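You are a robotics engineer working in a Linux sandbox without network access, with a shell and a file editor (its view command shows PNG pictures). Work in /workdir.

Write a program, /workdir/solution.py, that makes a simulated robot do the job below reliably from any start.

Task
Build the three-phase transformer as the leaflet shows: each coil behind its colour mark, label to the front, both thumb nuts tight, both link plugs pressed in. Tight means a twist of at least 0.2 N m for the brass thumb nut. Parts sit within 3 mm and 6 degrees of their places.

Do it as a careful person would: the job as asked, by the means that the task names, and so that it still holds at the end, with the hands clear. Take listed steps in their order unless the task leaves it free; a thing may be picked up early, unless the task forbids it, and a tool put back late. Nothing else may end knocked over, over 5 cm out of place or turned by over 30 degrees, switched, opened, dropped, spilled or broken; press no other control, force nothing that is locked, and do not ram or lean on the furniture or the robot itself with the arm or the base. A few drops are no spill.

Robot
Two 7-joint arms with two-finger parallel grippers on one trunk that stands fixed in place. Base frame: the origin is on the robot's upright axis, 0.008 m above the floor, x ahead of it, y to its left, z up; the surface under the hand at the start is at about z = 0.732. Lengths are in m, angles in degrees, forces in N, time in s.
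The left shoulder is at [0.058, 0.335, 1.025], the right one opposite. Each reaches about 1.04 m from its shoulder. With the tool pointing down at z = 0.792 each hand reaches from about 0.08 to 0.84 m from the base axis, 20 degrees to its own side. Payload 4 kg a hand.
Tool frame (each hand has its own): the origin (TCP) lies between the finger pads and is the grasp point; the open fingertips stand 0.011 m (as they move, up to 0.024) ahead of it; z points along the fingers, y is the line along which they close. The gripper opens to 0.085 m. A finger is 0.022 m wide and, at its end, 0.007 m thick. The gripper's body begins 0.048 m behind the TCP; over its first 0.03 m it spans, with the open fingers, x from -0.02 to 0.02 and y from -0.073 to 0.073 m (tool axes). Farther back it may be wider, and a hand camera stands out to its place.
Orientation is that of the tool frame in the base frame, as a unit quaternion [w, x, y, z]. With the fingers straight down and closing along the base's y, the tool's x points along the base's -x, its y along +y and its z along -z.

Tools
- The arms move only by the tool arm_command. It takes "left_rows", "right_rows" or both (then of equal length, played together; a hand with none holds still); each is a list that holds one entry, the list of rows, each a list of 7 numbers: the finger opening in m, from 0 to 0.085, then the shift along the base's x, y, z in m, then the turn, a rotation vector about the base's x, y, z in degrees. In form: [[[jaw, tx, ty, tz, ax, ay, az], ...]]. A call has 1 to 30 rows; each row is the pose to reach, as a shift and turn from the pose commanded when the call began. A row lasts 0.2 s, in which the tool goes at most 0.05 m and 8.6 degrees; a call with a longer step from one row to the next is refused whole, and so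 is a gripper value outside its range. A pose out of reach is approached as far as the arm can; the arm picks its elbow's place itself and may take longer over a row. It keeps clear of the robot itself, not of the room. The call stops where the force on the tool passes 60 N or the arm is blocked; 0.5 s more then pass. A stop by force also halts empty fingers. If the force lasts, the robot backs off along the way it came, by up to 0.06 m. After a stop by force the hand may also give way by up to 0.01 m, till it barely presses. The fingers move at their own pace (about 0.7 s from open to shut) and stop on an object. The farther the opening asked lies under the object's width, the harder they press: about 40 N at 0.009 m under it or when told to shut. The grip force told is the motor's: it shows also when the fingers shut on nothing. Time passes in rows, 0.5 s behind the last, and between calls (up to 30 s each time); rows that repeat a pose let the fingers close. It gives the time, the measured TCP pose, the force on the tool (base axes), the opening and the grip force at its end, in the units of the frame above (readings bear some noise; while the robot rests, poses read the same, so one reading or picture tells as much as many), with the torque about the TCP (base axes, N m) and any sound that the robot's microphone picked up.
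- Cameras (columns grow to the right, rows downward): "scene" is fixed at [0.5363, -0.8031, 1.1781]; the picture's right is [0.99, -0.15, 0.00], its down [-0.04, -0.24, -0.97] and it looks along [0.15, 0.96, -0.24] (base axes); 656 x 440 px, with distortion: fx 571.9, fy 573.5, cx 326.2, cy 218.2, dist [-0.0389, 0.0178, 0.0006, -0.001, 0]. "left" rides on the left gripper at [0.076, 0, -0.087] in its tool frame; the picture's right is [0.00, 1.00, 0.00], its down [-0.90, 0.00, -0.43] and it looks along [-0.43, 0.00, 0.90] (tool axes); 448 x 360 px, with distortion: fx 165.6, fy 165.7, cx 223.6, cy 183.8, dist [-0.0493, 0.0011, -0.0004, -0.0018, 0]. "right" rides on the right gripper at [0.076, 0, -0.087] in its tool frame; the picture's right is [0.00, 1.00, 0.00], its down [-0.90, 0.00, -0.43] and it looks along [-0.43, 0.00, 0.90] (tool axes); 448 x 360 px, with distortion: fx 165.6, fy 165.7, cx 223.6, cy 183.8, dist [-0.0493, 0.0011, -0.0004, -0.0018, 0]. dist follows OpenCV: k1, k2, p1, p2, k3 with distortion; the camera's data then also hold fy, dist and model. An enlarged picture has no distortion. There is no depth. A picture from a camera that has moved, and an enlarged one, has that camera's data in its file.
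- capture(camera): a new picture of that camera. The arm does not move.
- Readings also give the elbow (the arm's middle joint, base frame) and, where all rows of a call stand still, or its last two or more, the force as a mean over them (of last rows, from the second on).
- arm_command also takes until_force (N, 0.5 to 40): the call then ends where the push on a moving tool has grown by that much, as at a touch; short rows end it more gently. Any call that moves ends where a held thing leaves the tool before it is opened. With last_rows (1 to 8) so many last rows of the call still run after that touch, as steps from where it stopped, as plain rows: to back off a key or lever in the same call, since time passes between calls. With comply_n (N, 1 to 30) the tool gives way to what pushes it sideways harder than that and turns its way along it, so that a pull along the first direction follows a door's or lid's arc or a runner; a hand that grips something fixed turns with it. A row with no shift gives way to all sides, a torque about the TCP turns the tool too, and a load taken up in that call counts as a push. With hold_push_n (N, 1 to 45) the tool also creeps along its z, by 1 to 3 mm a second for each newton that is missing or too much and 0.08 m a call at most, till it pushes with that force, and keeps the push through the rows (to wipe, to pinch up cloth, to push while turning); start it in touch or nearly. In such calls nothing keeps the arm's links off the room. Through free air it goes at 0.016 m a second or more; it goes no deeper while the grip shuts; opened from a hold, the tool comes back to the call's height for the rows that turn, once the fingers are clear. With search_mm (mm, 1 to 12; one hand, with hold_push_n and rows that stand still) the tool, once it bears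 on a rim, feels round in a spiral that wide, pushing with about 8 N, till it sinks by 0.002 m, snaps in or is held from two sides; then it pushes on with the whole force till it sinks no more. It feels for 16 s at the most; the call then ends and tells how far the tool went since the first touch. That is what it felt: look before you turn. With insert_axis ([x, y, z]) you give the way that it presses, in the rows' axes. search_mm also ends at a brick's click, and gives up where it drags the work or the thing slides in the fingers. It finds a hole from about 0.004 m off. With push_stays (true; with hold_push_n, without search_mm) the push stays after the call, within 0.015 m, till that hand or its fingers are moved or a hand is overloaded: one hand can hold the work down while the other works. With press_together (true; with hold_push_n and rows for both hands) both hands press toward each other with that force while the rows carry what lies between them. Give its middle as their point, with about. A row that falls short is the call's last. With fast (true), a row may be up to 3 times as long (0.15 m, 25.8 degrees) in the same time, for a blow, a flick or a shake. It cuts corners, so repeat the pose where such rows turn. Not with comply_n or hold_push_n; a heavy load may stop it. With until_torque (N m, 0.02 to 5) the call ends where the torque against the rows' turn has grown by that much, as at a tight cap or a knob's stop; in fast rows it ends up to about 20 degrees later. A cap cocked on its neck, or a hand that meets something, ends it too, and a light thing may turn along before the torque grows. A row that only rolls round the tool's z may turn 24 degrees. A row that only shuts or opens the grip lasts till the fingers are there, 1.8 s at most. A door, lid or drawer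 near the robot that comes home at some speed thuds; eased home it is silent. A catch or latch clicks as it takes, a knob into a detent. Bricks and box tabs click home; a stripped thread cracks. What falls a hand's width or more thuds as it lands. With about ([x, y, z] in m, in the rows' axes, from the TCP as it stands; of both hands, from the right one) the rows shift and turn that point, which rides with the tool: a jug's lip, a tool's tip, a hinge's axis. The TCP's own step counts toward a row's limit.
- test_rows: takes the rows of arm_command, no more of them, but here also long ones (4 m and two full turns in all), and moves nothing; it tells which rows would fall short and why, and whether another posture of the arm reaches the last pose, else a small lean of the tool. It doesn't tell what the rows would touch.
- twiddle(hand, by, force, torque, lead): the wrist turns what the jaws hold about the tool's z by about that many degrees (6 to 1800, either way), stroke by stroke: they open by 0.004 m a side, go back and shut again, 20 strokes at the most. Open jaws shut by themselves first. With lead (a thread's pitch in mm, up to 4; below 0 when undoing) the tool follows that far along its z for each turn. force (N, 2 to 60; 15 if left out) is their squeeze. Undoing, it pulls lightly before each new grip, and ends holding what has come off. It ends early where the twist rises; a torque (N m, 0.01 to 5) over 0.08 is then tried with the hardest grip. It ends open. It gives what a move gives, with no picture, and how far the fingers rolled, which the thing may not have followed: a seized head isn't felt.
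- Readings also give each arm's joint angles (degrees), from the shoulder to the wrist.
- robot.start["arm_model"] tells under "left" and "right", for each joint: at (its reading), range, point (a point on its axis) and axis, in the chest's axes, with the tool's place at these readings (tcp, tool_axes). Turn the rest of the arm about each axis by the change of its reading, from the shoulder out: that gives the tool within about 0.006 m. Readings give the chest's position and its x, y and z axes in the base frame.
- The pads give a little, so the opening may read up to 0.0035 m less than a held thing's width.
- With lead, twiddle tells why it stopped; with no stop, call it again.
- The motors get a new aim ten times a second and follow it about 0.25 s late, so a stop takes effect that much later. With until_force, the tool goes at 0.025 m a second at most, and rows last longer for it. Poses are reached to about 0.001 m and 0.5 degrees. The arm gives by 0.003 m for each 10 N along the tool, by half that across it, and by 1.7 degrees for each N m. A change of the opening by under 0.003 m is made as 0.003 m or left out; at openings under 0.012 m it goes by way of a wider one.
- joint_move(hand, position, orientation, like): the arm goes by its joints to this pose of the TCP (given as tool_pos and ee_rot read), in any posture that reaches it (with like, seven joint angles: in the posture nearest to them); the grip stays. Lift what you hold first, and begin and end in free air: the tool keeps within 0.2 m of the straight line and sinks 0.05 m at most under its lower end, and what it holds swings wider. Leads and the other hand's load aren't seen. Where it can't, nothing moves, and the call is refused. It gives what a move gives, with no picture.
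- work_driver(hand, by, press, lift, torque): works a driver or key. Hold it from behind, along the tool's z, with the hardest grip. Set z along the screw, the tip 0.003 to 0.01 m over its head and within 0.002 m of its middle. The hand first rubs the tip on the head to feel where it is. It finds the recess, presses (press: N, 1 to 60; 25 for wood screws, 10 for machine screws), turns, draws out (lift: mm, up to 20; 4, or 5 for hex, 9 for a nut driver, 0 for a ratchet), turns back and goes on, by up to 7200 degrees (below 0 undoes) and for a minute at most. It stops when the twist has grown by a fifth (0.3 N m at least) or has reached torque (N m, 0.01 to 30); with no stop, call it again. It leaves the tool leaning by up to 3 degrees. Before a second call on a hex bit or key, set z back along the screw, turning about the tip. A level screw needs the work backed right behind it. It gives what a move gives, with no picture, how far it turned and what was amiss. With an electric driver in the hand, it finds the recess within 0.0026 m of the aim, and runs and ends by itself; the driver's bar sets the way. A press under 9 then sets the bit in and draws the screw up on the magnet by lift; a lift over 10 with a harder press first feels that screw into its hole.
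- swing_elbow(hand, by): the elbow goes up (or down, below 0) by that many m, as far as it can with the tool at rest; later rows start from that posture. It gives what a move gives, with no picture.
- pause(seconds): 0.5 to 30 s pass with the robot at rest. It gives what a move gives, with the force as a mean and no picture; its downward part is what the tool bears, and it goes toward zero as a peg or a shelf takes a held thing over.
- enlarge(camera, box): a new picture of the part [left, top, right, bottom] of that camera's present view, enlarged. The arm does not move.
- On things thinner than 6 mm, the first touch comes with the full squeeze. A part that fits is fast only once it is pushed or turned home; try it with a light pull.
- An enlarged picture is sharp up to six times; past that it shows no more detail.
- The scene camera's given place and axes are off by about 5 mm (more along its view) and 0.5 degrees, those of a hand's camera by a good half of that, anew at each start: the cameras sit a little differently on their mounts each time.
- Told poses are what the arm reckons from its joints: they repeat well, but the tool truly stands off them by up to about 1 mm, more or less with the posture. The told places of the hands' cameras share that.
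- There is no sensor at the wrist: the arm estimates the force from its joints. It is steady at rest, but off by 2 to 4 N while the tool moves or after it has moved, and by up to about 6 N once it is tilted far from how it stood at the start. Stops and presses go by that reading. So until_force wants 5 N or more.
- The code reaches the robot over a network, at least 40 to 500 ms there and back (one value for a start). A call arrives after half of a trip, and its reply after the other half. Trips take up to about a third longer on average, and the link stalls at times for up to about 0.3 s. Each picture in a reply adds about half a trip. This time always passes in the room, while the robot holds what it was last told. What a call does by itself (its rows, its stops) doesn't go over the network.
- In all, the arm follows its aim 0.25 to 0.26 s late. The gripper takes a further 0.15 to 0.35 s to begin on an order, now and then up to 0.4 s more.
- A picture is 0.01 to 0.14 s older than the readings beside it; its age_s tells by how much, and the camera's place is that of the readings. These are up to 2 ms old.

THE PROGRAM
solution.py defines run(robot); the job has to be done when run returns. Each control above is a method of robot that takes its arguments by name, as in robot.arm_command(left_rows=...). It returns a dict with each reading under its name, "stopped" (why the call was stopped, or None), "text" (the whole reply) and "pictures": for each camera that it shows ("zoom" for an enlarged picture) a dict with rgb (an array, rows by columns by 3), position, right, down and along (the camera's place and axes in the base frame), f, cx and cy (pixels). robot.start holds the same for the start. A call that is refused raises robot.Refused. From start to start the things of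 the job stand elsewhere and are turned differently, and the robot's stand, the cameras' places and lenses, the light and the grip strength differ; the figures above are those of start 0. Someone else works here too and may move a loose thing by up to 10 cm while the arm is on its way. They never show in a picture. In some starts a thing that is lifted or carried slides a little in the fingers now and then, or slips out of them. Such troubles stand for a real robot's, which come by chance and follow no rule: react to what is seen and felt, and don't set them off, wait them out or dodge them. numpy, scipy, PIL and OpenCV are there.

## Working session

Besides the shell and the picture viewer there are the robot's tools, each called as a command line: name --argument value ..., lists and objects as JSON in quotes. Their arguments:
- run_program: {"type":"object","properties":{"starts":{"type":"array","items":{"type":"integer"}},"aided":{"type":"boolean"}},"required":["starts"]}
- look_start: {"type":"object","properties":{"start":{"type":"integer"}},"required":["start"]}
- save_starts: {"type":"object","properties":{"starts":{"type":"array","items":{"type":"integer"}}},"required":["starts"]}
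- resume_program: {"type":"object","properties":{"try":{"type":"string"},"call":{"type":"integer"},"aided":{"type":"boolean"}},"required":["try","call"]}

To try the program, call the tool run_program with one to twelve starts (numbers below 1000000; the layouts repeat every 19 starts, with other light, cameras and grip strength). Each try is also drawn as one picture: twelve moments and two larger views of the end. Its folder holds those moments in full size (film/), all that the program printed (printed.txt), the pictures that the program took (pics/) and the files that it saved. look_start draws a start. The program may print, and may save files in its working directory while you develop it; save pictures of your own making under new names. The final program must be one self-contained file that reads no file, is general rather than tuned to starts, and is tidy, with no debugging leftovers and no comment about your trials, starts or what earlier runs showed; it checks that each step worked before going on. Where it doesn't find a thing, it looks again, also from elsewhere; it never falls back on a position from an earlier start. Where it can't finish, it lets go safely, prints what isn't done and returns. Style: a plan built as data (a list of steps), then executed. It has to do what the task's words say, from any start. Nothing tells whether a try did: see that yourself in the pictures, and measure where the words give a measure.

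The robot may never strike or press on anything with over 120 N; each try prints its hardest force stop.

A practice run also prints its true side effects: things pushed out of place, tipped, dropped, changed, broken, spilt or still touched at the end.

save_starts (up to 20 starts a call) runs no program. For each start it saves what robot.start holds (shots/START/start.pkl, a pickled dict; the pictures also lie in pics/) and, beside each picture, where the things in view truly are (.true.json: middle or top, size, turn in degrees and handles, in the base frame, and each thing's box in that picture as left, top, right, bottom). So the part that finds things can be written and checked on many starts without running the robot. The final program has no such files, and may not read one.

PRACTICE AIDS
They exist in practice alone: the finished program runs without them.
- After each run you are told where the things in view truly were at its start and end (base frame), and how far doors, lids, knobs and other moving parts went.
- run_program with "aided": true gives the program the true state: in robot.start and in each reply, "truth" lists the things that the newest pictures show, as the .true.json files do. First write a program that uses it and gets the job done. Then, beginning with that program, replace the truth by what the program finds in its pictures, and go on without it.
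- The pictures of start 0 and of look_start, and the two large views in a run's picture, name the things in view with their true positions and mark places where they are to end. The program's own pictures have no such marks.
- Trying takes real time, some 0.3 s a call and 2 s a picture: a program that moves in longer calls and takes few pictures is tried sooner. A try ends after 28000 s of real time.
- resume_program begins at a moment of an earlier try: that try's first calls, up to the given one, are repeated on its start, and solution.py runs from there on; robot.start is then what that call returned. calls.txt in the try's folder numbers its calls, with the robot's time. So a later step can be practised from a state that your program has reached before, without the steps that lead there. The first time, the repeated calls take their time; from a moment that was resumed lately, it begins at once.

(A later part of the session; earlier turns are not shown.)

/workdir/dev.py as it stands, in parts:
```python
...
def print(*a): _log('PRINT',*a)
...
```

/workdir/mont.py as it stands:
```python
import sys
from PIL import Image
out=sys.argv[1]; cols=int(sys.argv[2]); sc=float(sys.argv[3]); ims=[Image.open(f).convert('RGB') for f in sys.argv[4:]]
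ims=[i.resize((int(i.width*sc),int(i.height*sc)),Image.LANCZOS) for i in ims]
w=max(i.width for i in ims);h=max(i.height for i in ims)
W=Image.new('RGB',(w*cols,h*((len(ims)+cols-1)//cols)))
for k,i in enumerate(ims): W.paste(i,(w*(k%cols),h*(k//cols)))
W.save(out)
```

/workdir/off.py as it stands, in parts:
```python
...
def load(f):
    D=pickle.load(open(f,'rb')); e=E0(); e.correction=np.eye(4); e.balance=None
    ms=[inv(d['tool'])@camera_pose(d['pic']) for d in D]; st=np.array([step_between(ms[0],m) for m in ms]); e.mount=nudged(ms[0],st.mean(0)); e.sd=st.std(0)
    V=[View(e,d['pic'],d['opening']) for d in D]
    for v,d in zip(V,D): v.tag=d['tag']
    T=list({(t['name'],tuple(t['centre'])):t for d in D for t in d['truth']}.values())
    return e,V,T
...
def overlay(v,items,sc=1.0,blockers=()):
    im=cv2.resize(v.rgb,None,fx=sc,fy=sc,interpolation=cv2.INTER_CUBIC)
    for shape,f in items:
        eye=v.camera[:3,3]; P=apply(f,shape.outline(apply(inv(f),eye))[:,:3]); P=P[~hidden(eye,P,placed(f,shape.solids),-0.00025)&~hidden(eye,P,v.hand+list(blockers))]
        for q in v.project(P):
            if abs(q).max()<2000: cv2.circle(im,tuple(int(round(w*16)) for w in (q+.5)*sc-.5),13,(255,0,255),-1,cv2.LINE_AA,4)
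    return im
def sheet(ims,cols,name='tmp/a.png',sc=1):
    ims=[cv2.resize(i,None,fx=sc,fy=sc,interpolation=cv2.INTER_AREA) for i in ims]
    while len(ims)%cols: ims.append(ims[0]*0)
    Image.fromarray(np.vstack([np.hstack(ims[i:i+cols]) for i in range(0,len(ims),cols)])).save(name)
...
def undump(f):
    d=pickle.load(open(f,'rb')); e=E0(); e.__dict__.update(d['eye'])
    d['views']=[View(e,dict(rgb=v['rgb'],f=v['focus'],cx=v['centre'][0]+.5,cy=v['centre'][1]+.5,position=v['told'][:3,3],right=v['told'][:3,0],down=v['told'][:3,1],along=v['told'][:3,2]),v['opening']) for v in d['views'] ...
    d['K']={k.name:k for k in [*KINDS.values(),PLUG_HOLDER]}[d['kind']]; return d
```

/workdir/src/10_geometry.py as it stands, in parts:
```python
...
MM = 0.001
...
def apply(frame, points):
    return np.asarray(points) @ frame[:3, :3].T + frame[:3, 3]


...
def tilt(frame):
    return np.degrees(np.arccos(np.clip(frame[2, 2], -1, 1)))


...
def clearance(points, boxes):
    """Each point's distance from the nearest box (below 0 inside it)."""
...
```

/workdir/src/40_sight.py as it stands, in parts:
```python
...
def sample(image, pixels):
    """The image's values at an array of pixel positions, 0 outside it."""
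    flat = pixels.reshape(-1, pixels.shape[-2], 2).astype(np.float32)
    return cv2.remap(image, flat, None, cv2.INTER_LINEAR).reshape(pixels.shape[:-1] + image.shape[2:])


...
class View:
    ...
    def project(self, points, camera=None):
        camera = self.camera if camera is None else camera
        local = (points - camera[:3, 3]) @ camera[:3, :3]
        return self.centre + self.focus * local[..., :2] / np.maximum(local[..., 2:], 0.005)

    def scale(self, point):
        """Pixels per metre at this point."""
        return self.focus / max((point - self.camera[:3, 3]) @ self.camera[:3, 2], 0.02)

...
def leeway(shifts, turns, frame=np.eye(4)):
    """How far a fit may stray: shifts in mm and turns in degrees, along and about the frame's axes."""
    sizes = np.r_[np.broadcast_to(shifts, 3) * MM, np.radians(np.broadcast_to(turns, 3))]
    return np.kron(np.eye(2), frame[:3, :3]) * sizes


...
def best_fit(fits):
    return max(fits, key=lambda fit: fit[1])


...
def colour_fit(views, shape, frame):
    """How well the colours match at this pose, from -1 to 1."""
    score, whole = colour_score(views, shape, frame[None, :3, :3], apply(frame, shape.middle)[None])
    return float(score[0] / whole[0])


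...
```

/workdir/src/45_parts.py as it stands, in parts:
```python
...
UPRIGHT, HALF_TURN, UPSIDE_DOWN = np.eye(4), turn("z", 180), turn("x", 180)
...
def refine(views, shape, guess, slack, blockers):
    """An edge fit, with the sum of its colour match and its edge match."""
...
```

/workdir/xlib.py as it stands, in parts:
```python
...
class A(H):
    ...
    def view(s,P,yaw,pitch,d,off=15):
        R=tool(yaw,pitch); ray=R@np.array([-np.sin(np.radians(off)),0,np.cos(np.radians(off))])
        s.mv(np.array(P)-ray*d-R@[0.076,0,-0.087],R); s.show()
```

View /workdir/tmp/a.png

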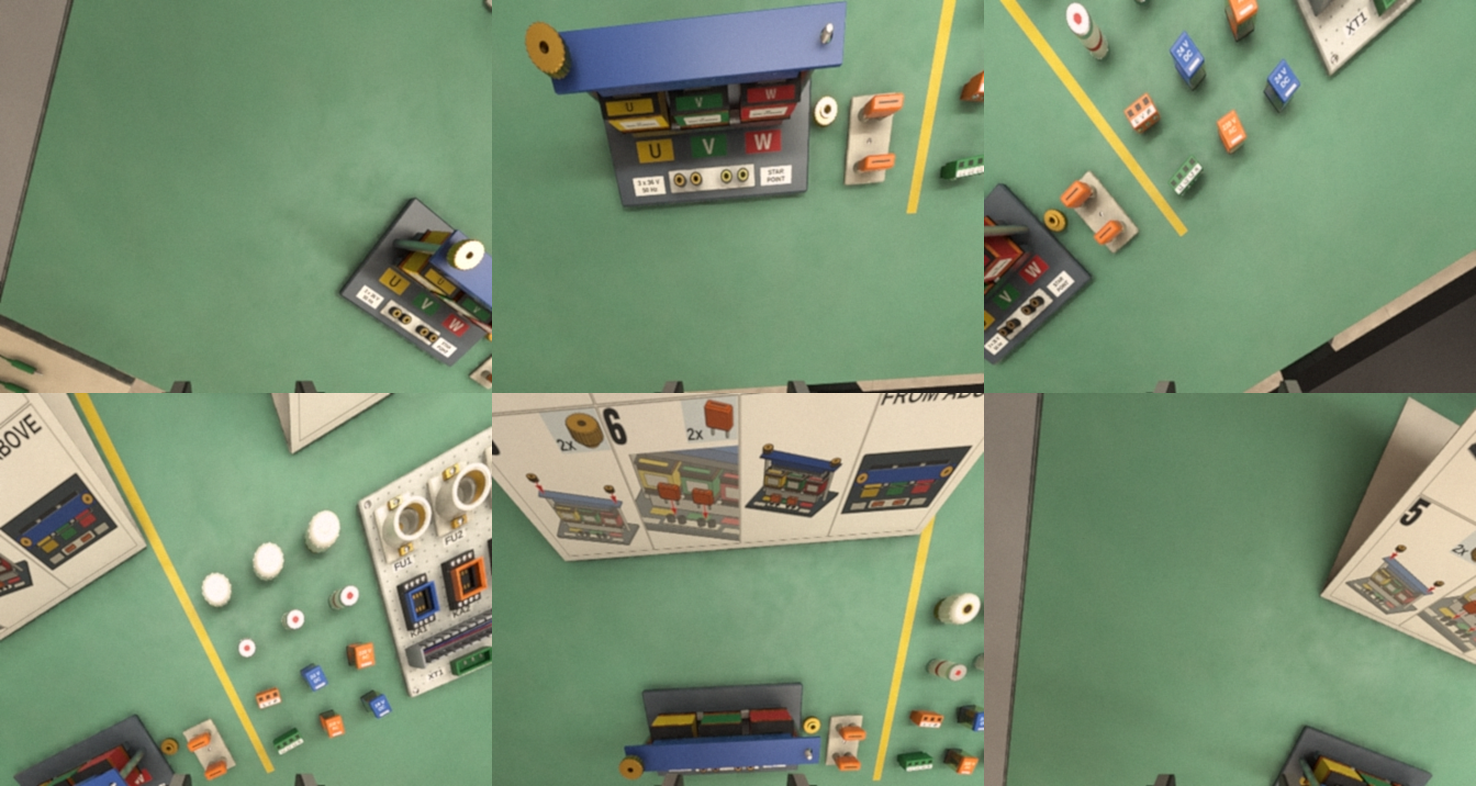

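```bash
cd /workdir && for d in runs/027_* runs/024_start209; do echo $d $(grep -E "recognise iron yoke 1\.[3-9]" $d/log.txt | sed -E 's/.*yoke ([0-9.]+).*tilt (.*)/\1:\2/' | uniq | tr '\n' ' ' | cut -c1-150); done; sed -n 1,200p src/20*
```

```text
runs/027_start1 1.77:0/0 1.69:0/90 1.71:0/90
runs/027_start12 1.68:0/0 1.76:10/10 1.64:10/10 1.30:0/10 1.83:0/0 1.46:9/16 1.46:7/16 1.30:0/16 1.59:0/0 1.56:0/0 1.60:0/0
runs/027_start13 1.75:0/0 1.89:12/91 1.74:13/91 1.73:13/91
runs/027_start16 1.68:0/0 1.65:0/0 1.64:0/0 1.68:0/0
runs/027_start2 1.69:0/0 1.71:0/0 1.69:0/90 1.70:0/90
runs/027_start4 1.67:0/0 1.77:0/90
runs/027_start6 1.90:0/0
runs/027_start9 1.66:0/0 1.81:0/0
runs/024_start209 1.61:0/0 1.60:0/0 1.62:0/0
# ---------------------------------------------------------------------------
# The kit's shapes, given in mm. Each has x along the transformer, y to its back
# and z up from its own underside.
# ---------------------------------------------------------------------------

SIDES = (-1, 1)
COLOURS = ("mat", "red", "green", "yellow", "blue", "orange", "brass", "iron", "white", "pin", "hole",
           "holder", "glossy green")
LIMB_X = {"yellow": -62, "green": 0, "red": 62}
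CORE_Y, RAIL_TOP, LIMB_TOP, BAR_TOP = 20, 38, 94, 123
STUD_X, STUD_TOP, THREAD_TOP, PITCH = 97, 135, 129, 1.0
BAR_HEIGHT, LIP = 15, 11
SOCKET_X, SOCKET_Y, SOCKET_TOP = 27, -50, 30
PIN_X, PIN_LENGTH, PLUG_HEIGHT = 9.5, 11, 35
HOLDER_X, HOLDER_TOP = 25, 20


def line(start, end, spacing=2.5):
    """Edge samples: rows of a point and the edge's direction there."""
    start, way = np.array(start, float), np.subtract(end, start)
    count = max(int(norm(way) / spacing), 2)
    parts = (np.arange(count)[:, None] + 0.5) / count
    return np.c_[(start + parts * way) * MM, np.tile(way / norm(way), (count, 1))]


def rectangle(x, y, z, half_x, half_y, spacing=2.5):
    ends = [(x + i * half_x, y + j * half_y, z) for i, j in ((-1, -1), (1, -1), (1, 1), (-1, 1))]
    return np.vstack([line(ends[k - 1], ends[k], spacing) for k in range(4)])


def uprights(x, y, heights, half_x, half_y, spacing=2.5):
    return np.vstack([line(*[(x + i * half_x, y + j * half_y, z) for z in heights], spacing)
                      for i in SIDES for j in SIDES])


def circle(x, y, z, radius, count=24):
    angles = np.arange(count) * 2 * np.pi / count
    cos, sin = np.cos(angles), np.sin(angles)
    return np.c_[np.c_[x + radius * cos, y + radius * sin, z + 0 * cos] * MM, -sin, cos, 0 * cos]


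def disc(radius, heights):
    """A cylinder as a fan of boxes."""
    strip = [box((-0.97 * radius, 0.97 * radius), (-0.26 * radius, 0.26 * radius), heights)]
    return [placed(turn("z", angle), strip)[0] for angle in range(0, 180, 30)]


def facets(solids, spacing):
    """Small cells that cover the outside of the boxes: middles, and normals as long as their area."""
    points, normals = [], []
    for index, (middle, half) in enumerate(solids):
        counts = np.ceil(2 * half / spacing).astype(int)
        for axis, side in itertools.product(range(3), SIDES):
            ticks = [[side] if k == axis else (2 * np.arange(n) + 1) / n - 1 for k, n in enumerate(counts)]
            cells = apply(middle, np.stack(np.meshgrid(*ticks), -1).reshape(-1, 3) * half)
            normal = side * middle[:3, axis]
            bare = (clearance(cells + 1e-5 * normal, solids) > 0) & (clearance(cells, solids[:index]) > 1e-6)
            points.append(cells[bare])
            normals.append(np.tile(normal * 4 * half.prod() / half[axis] / len(cells), (bare.sum(), 1)))
    return np.vstack(points), np.vstack(normals)


class Shape:
    """How a thing looks: solid boxes, sharp edges, upright round rods and the colour of its faces."""

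    def __init__(self, solids, edges, paint, grain, rods=(), painted=None, phases=(0,)):
        self.solids, self.edges, self.rods, self.phases = solids, np.vstack(edges), rods, phases
        self.corners = corners(solids)
        self.middle = (self.corners.min(0) + self.corners.max(0)) / 2
        self.radius = norm(self.corners - self.middle, axis=1).max()
        self.cells, self.normals = facets(painted or solids, grain * MM)
        self.paint = np.array([COLOURS.index(paint(*cell / MM)) for cell in self.cells])

    def outline(self, eye):
        """The edges, with the flanks of the rods as an eye at this place sees them."""
        edges = [self.edges]
        for x, y, heights, radius in self.rods:
            way = eye[:2] / MM - (x, y)
            for side in SIDES:
                angle = np.arctan2(way[1], way[0]) + side * np.arccos(min(radius / norm(way), 1))
                ends = [(x + radius * np.cos(angle), y + radius * np.sin(angle), z) for z in heights]
                edges.append(line(*ends, spacing=radius ** 2 / 8))
        return np.vstack(edges)


def base_shape():
    def paint(x, y, z):
        for colour, middle in LIMB_X.items():
            if abs(x - middle) < 20 and abs(y + 18) < 10:
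                return colour
        return "white" if abs(y + 51) < 10 and (abs(x) < 10 or 58 < abs(x) < 94) else "iron"

    sockets = [i * SOCKET_X + j * PIN_X for i in SIDES for j in SIDES]
    studs = [side * STUD_X for side in SIDES]
    solids = [box((-115, 115), (-72, 72), (0, 14)), box((-84, 84), (-3, 43), (14, RAIL_TOP))]
    solids += [box((x - 12, x + 12), (8, 32), (14, LIMB_TOP - 1.5)) for x in LIMB_X.values()]
    solids += [box((x - 6.5, x + 6.5), (-56.5, -43.5), (14, SOCKET_TOP)) for x in sockets]
    edges = [rectangle(side * 76, -52, 14, 18.05, 9.1) for side in SIDES]
    edges += [circle(x, SOCKET_Y, SOCKET_TOP, radius) for x in sockets for radius in (3.45, 4.65)]
    for x in LIMB_X.values():
        edges += [rectangle(x, -18, 14, 20, 10), rectangle(x, CORE_Y, LIMB_TOP, 10.5, 10.5),
                  uprights(x, CORE_Y, (45, 91), 12, 12, 4)]
    rods = []
    for x in studs:
        edges += [circle(x, CORE_Y, STUD_TOP, 2, 16)]
        rods += [(x, CORE_Y, (40, 110), 4.95), (x, CORE_Y, (115, 133.5), 2.97)]
    return Shape(solids, edges, paint, 5, rods, painted=[box((-105, 105), (-68, -5), (13.9, 14))])


def holder_shape():
    def paint(x, y, z):
        return "holder" if z > 1 else "mat"

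    tubes = [(i * HOLDER_X, j * PIN_X) for i in SIDES for j in SIDES]
    solids = [box((-41, 41), (-23, 23), (0, 8))]
    solids += [box((x - 7, x + 7), (y - 7, y + 7), (8, HOLDER_TOP)) for x, y in tubes]
    edges = [rectangle(0, 0, z, 42, 24) for z in (1.2, 6.8)]
    edges += [circle(x, y, HOLDER_TOP, radius, 12) for x, y in tubes for radius in (2.3, 4.65)]
    return Shape(solids, edges, paint, 4, painted=[solids[0], box((-54, 54), (-36, 36), (-0.1, 0))])


def coil_shape(colour):
    def paint(x, y, z):
        if z > 52 and abs(x) < 20 and abs(y + 19.5) < 4.5:
            return colour
        if abs(z - 26.2) > 23.2:
            return "iron"
        if abs(z - 26.2) > 15:
            return "orange"
        if y < -24 and abs(x) < 17 and abs(z - 26.2) < 10:
            return "white"
        return "glossy green" if colour == "green" else colour

    solids = [box((-25, 25), (-25, 25), (3, 49.4))]
    solids += [box((-26, 26), (-26, 26), heights) for heights in ((0, 3), (49.4, 52.4))]
    edges = [rectangle(0, 0, z, 26, 26) for z in (0, 3, 49.4, 52.4)]
    edges += [rectangle(0, 0, 52.4, 12.6, 12.6, 1.5), rectangle(0, -19.5, 52.4, 20, 4.5, 1.5),
              rectangle(0, 0, 0, 14, 14), uprights(0, 0, (10, 42), 25, 25)]
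    return Shape(solids, edges, paint, 3.3)


def yoke_shape():
    edges = [rectangle(0, 0, z, 74, 12) for z in (0, 24)] + [uprights(0, 0, (0, 24), 74, 12)]
    return Shape([box((-74, 74), (-12, 12), (0, 24))], edges, lambda x, y, z: "iron", 5)


def bar_shape():
    solids = [box((-110, 110), (-16.5, 16.5), (LIP, BAR_HEIGHT))]
    solids += [box((-74, 74), (side * 13, side * 16.5), (0, LIP)) for side in SIDES]
    edges = [rectangle(0, 0, z, 109.9, 16.4) for z in (LIP + 0.1, BAR_HEIGHT - 0.1)]
    for side in SIDES:
        edges += [circle(side * STUD_X, 0, z, 4.3, 32) for z in (LIP, BAR_HEIGHT)]
        edges += [line((-74, side * 16.5, 0), (74, side * 16.5, 0))]
    return Shape(solids, edges, lambda x, y, z: "blue", 6)


def nut_shape():
    def paint(x, y, z):
        return "hole" if np.hypot(x, y) < 3 else "brass"

    def knurl(z, radius):
        points = [apply(turn("z", 7.5 * k), (radius * (1, 0.95)[k % 2], 0, z)) for k in range(48)]
        return np.vstack([line(points[k - 1], points[k]) for k in range(48)])

    low, top, bevel = 5, 16, 0.8
    edges = [circle(0, 0, z, 3.25, 32) for z in (0, top)] + [circle(0, 0, 0, 7.5, 40)]
    edges += [knurl(top, 13 - bevel), knurl(top - bevel, 13), knurl(low + bevel, 13), knurl(low, 13 - bevel)]
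    solids = disc(12.4, (low + bevel, top - bevel)) + disc(11.7, (low, top)) + disc(7.4, (0, low))
    return Shape(solids, edges, paint, 2.2, painted=disc(12.4, (low, top)) + solids[-6:], phases=(0, -5, 5))


def plug_shape():
    def paint(x, y, z):
        if z > PLUG_HEIGHT - 0.1 and abs(x) < 9.5 and abs(y) < 0.9:
            return "pin"
        return "orange" if z > PIN_LENGTH - 0.1 else "pin"

    middle, half, bevel = np.array([0, 0, 23]), np.array([15.5, 6.5, 12]), 2
    pins = [side * PIN_X for side in SIDES]
    solids = [(pose(middle * MM), (half - bevel * (1 - axis)) * MM) for axis in np.eye(3)]
    solids += [box((x - 1.5, x + 1.5), (-1.5, 1.5), (0, PIN_LENGTH)) for x in pins]
    edges = [rectangle(0, 0, PLUG_HEIGHT + 0.2, 9.55, 0.9, 0.8)]
    for face, across, along in itertools.permutations(np.eye(3)):
        for i, j in itertools.product(SIDES, SIDES):
            ends = [middle + i * face * half + (j * across + k * along) * (half - bevel) for k in SIDES]
            edges.append(line(*ends, spacing=1.5))
    return Shape(solids, edges, paint, 2, [(x, 0, (2, 10.5), 2) for x in pins])


BASE, HOLDER, YOKE, BAR = base_shape(), holder_shape(), yoke_shape(), bar_shape()
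NUT, PLUG = nut_shape(), plug_shape()
STUDS = [box((x - r, x + r), (CORE_Y - r, CORE_Y + r), (14, top))
         for x in (-STUD_X, STUD_X) for r, top in ((5, 112), (3, STUD_TOP))]
```

```bash
cd /workdir && for r in 027_start1 027_start2 027_start4; do grep -E "follow iron yoke" runs/$r/log.txt | sed -E 's/ +/ /g; s/step.*tilt//' | tr '\n' ';'; echo; done
```

```text
[336 p124 t798] follow iron yoke 1.78 col 0.89  0/0;[350 p127 t828] follow iron yoke 1.84 col 0.95  0/90;[358 p129 t846] follow iron yoke 1.57 col 0.58  1/90;[362 p132 t849] follow iron yoke 1.57 col 0.58  0/90;[368 p134 t857] follow iron yoke 1.98 col 1.00  1/90;
[286 p107 t585] follow iron yoke 1.86 col 0.93  0/0;[300 p110 t611] follow iron yoke 1.91 col 0.98  0/90;[308 p112 t626] follow iron yoke 1.57 col 0.62  1/91;[312 p115 t629] follow iron yoke 1.55 col 0.61  1/91;[318 p117 t636] follow iron yoke 1.96 col 1.00  0/90;
[295 p104 t723] follow iron yoke 1.99 col 1.00  0/0;[325 p115 t783] follow iron yoke 1.94 col 0.95  0/90;[332 p117 t797] follow iron yoke 1.60 col 0.62  1/90;[336 p120 t800] follow iron yoke 1.59 col 0.61  0/90;[342 p122 t807] follow iron yoke 1.99 col 1.00  1/90;
```

```bash
cd /workdir && f(){ r=$1; shift; for n in "$@"; do ls -v runs/$r/pics/*zoom.png | sed -n ${n}p; done; }; python3 mont.py tmp/a.png 4 0.85 $(f 027_start1 122 123 124 134 125 126 127 128) $(f 027_start2 105 108 109 111)
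```

```text
(no output)
```

View /workdir/tmp/a.png

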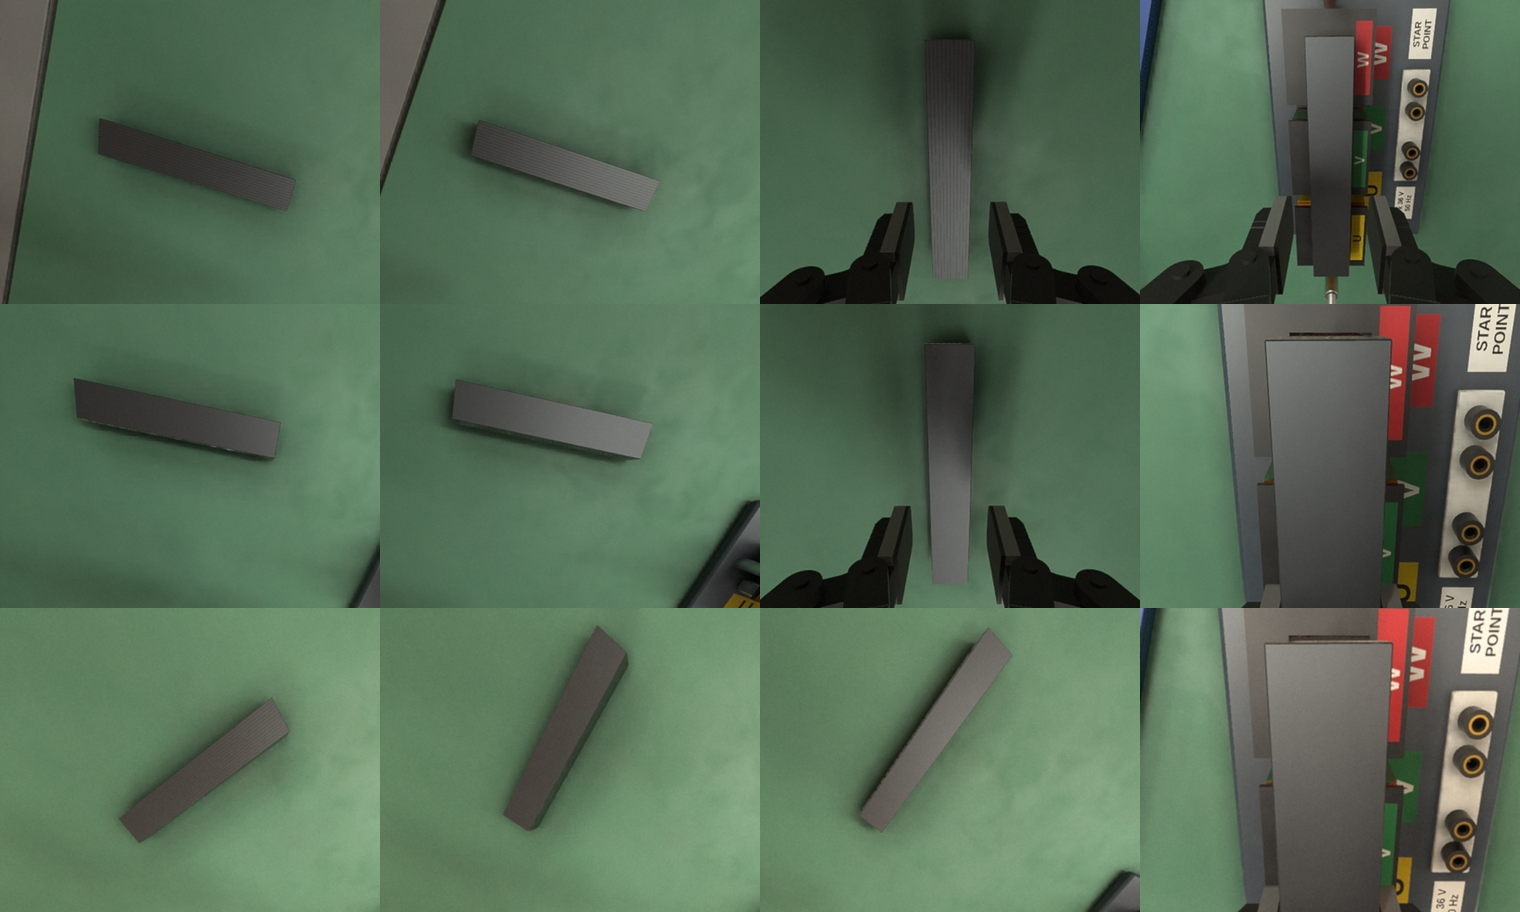

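```bash
cd /workdir && cat > t12.py <<'EOF'
from off import *
def stripes(view, frame):
    x, y = np.meshgrid(np.arange(-24, 24, 0.5), np.arange(-8, 8, 0.25))
    top = sample(np.float32(view.rgb).mean(2), view.project(apply(frame, np.dstack([x, y, 0 * x + 24]) * MM)))
    prof = top.reshape(len(top), 4, -1).mean(2); prof=prof/prof.mean(0)
    return np.abs(np.fft.rfft((prof-1)*np.hanning(len(prof))[:,None],axis=0)).mean(1)/16
rows=[]
for f in sorted(glob.glob('runs/02[47]_*/rec_*.pkl')+glob.glob('runs/01[89]_*/rec_*.pkl')):
    import os
    d=pickle.load(open(f,'rb'))
    if d['kind']!='iron yoke' or d['result'][1]<1.5: continue
    key=f.rsplit('_',1)[0]
    if rows and rows[-1]==key: continue
    rows.append(key); d=undump(f)
    s=[stripes(v,d['result'][0]) for v in d['views']]
    print(key[5:].replace('/rec',''),d['truth']['iron yoke'][0]['tilt'],[(int(a[4:].argmax()+4),round(float(a[4:].max()),3)) for a in s],round(d['views'][0].scale(d['result'][0][:3,3])/1000,1),end=' | ')
EOF
python3 t12.py; cat > t13.py <<'EOF'
from off import *
d=undump(sorted(glob.glob('runs/027_start13/fol_0428*'))[0]); r=undump(sorted(glob.glob('runs/027_start13/rec_0424*'))[-1])
rs=[undump(f)['result'] for f in glob.glob('runs/027_start13/rec_0424*')]; g=best_fit(rs)[0]
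K=d['K']; print()
for m in [UPRIGHT]+K.similar:
    f,s=refine(d['views'],K.shape,g@m,leeway(3,4),d['blockers']); P=apply(f,K.shape.edges[:,:3])
    print(s,tilt(f),[round(colour_fit([v],K.shape,f),2) for v in d['views']],clearance(P,d['blockers']).min())
sheet([overlay(v,[(K.shape,g)],1,d['blockers']) for v in d['views']],4,sc=.8)
EOF
python3 t13.py
```

```text
018_start0_0116 0 [(8, 0.02), (8, 0.021)] 1.4 | 018_start12_0110 0 [(8, 0.059), (8, 0.053)] 1.4 | 018_start14_0099 0 [(8, 0.043), (8, 0.042)] 1.4 | 018_start17_0114 0 [(8, 0.041), (8, 0.05)] 1.4 | 018_start3_0112 0 [(8, 0.023), (8, 0.024)] 1.4 | 018_start4_0128 0 [(8, 0.046), (8, 0.048)] 1.4 | 018_start6_0111 0 [(8, 0.029), (8, 0.043)] 1.4 | 018_start7_0143 0 [(8, 0.059), (8, 0.046)] 1.4 | 018_start8_0118 0 [(8, 0.037), (8, 0.036)] 1.4 | 018_start9_0099 0 [(8, 0.035), (8, 0.035)] 1.4 | 019_start0_0116 0 [(8, 0.021), (8, 0.022)] 1.4 | 019_start10_0117 0 [(8, 0.023), (8, 0.018)] 1.4 | 019_start12_0110 0 [(8, 0.059), (8, 0.052)] 1.4 | 019_start14_0113 0 [(8, 0.042), (8, 0.041)] 1.4 | 019_start15_0099 0 [(8, 0.055), (8, 0.074)] 1.4 | 019_start15_0107 0 [(8, 0.052), (8, 0.077)] 1.5 | 019_start17_0117 0 [(8, 0.04), (8, 0.051)] 1.4 | 019_start3_0119 0 [(8, 0.022), (8, 0.024)] 1.4 | 019_start5_0098 0 [(8, 0.059), (8, 0.05)] 1.4 | 019_start7_0146 0 [(8, 0.059), (8, 0.046)] 1.4 | 019_start8_0118 0 [(8, 0.036), (8, 0.036)] 1.4 | 024_start201_0100 0 [(8, 0.017), (8, 0.014)] 1.4 | 024_start202_0098 0 [(8, 0.053), (8, 0.05)] 1.4 | 024_start203_0099 0 [(8, 0.029), (8, 0.031)] 1.4 | 024_start204_0099 0 [(8, 0.019), (8, 0.017)] 1.4 | 024_start205_0099 0 [(8, 0.044), (8, 0.054)] 1.4 | 024_start206_0111 0 [(8, 0.055), (8, 0.058)] 1.4 | 024_start207_0134 0 [(8, 0.041), (8, 0.048)] 1.4 | 024_start208_0109 0 [(8, 0.037), (8, 0.033)]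 1.4 | 024_start209_0116 0 [(8, 0.051), (8, 0.059)] 1.4 | 024_start209_0128 0 [(8, 0.048), (8, 0.056)] 1.4 | 024_start210_0110 0 [(8, 0.042), (8, 0.049)] 1.4 | 024_start211_0100 0 [(8, 0.053), (8, 0.054)] 1.4 | 024_start213_0241 0 [(8, 0.043), (8, 0.046)] 1.4 | 027_start1_0334 0 [(8, 0.036), (8, 0.04)] 1.4 | 027_start1_0348 90 [(5, 0.002), (4, 0.002)] 1.5 | 027_start12_0438 0 [(8, 0.059), (8, 0.054)] 1.4 | 027_start12_0468 10 [(8, 0.074), (8, 0.065)] 1.5 | 027_start12_0509 0 [(8, 0.06), (8, 0.06)] 1.3 | 027_start12_0555 0 [(4, 0.026), (4, 0.007)] 1.5 | 027_start12_0561 0 [(4, 0.004), (5, 0.003)] 1.5 | 027_start12_0570 0 [(4, 0.009), (4, 0.003)] 1.4 | 027_start13_0240 0 [(8, 0.06), (8, 0.075)] 1.4 | 027_start13_0254 91 [(4, 0.003), (4, 0.002)] 1.4 | 027_start16_0310 0 [(8, 0.02), (8, 0.018)] 1.4 | 027_start16_0324 0 [(8, 0.018), (8, 0.017)] 1.3 | 027_start16_0337 0 [(8, 0.01), (8, 0.014)] 1.3 | 027_start2_0284 0 [(8, 0.022), (8, 0.02)] 1.4 | 027_start2_0298 90 [(4, 0.003), (4, 0.002)] 1.4 | 027_start4_0293 0 [(8, 0.046), (8, 0.046)] 1.4 | 027_start4_0323 90 [(4, 0.002), (4, 0.002)] 1.4 | 027_start6_0241 0 [(8, 0.032), (8, 0.042)] 1.4 | 027_start9_0242 0 [(8, 0.035), (8, 0.037)] 1.4 | 027_start9_0256 0 [(8, 0.061), (8, 0.065)] 2.1 | 
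1.3668586448230573 65.17936999447025 [0.84, 0.91, 0.99, -0.92] 0.0015119046811454852
1.2037677403040035 113.56444471362492 [0.76, 0.87, 0.81, -0.93] 0.001598871365165188
```

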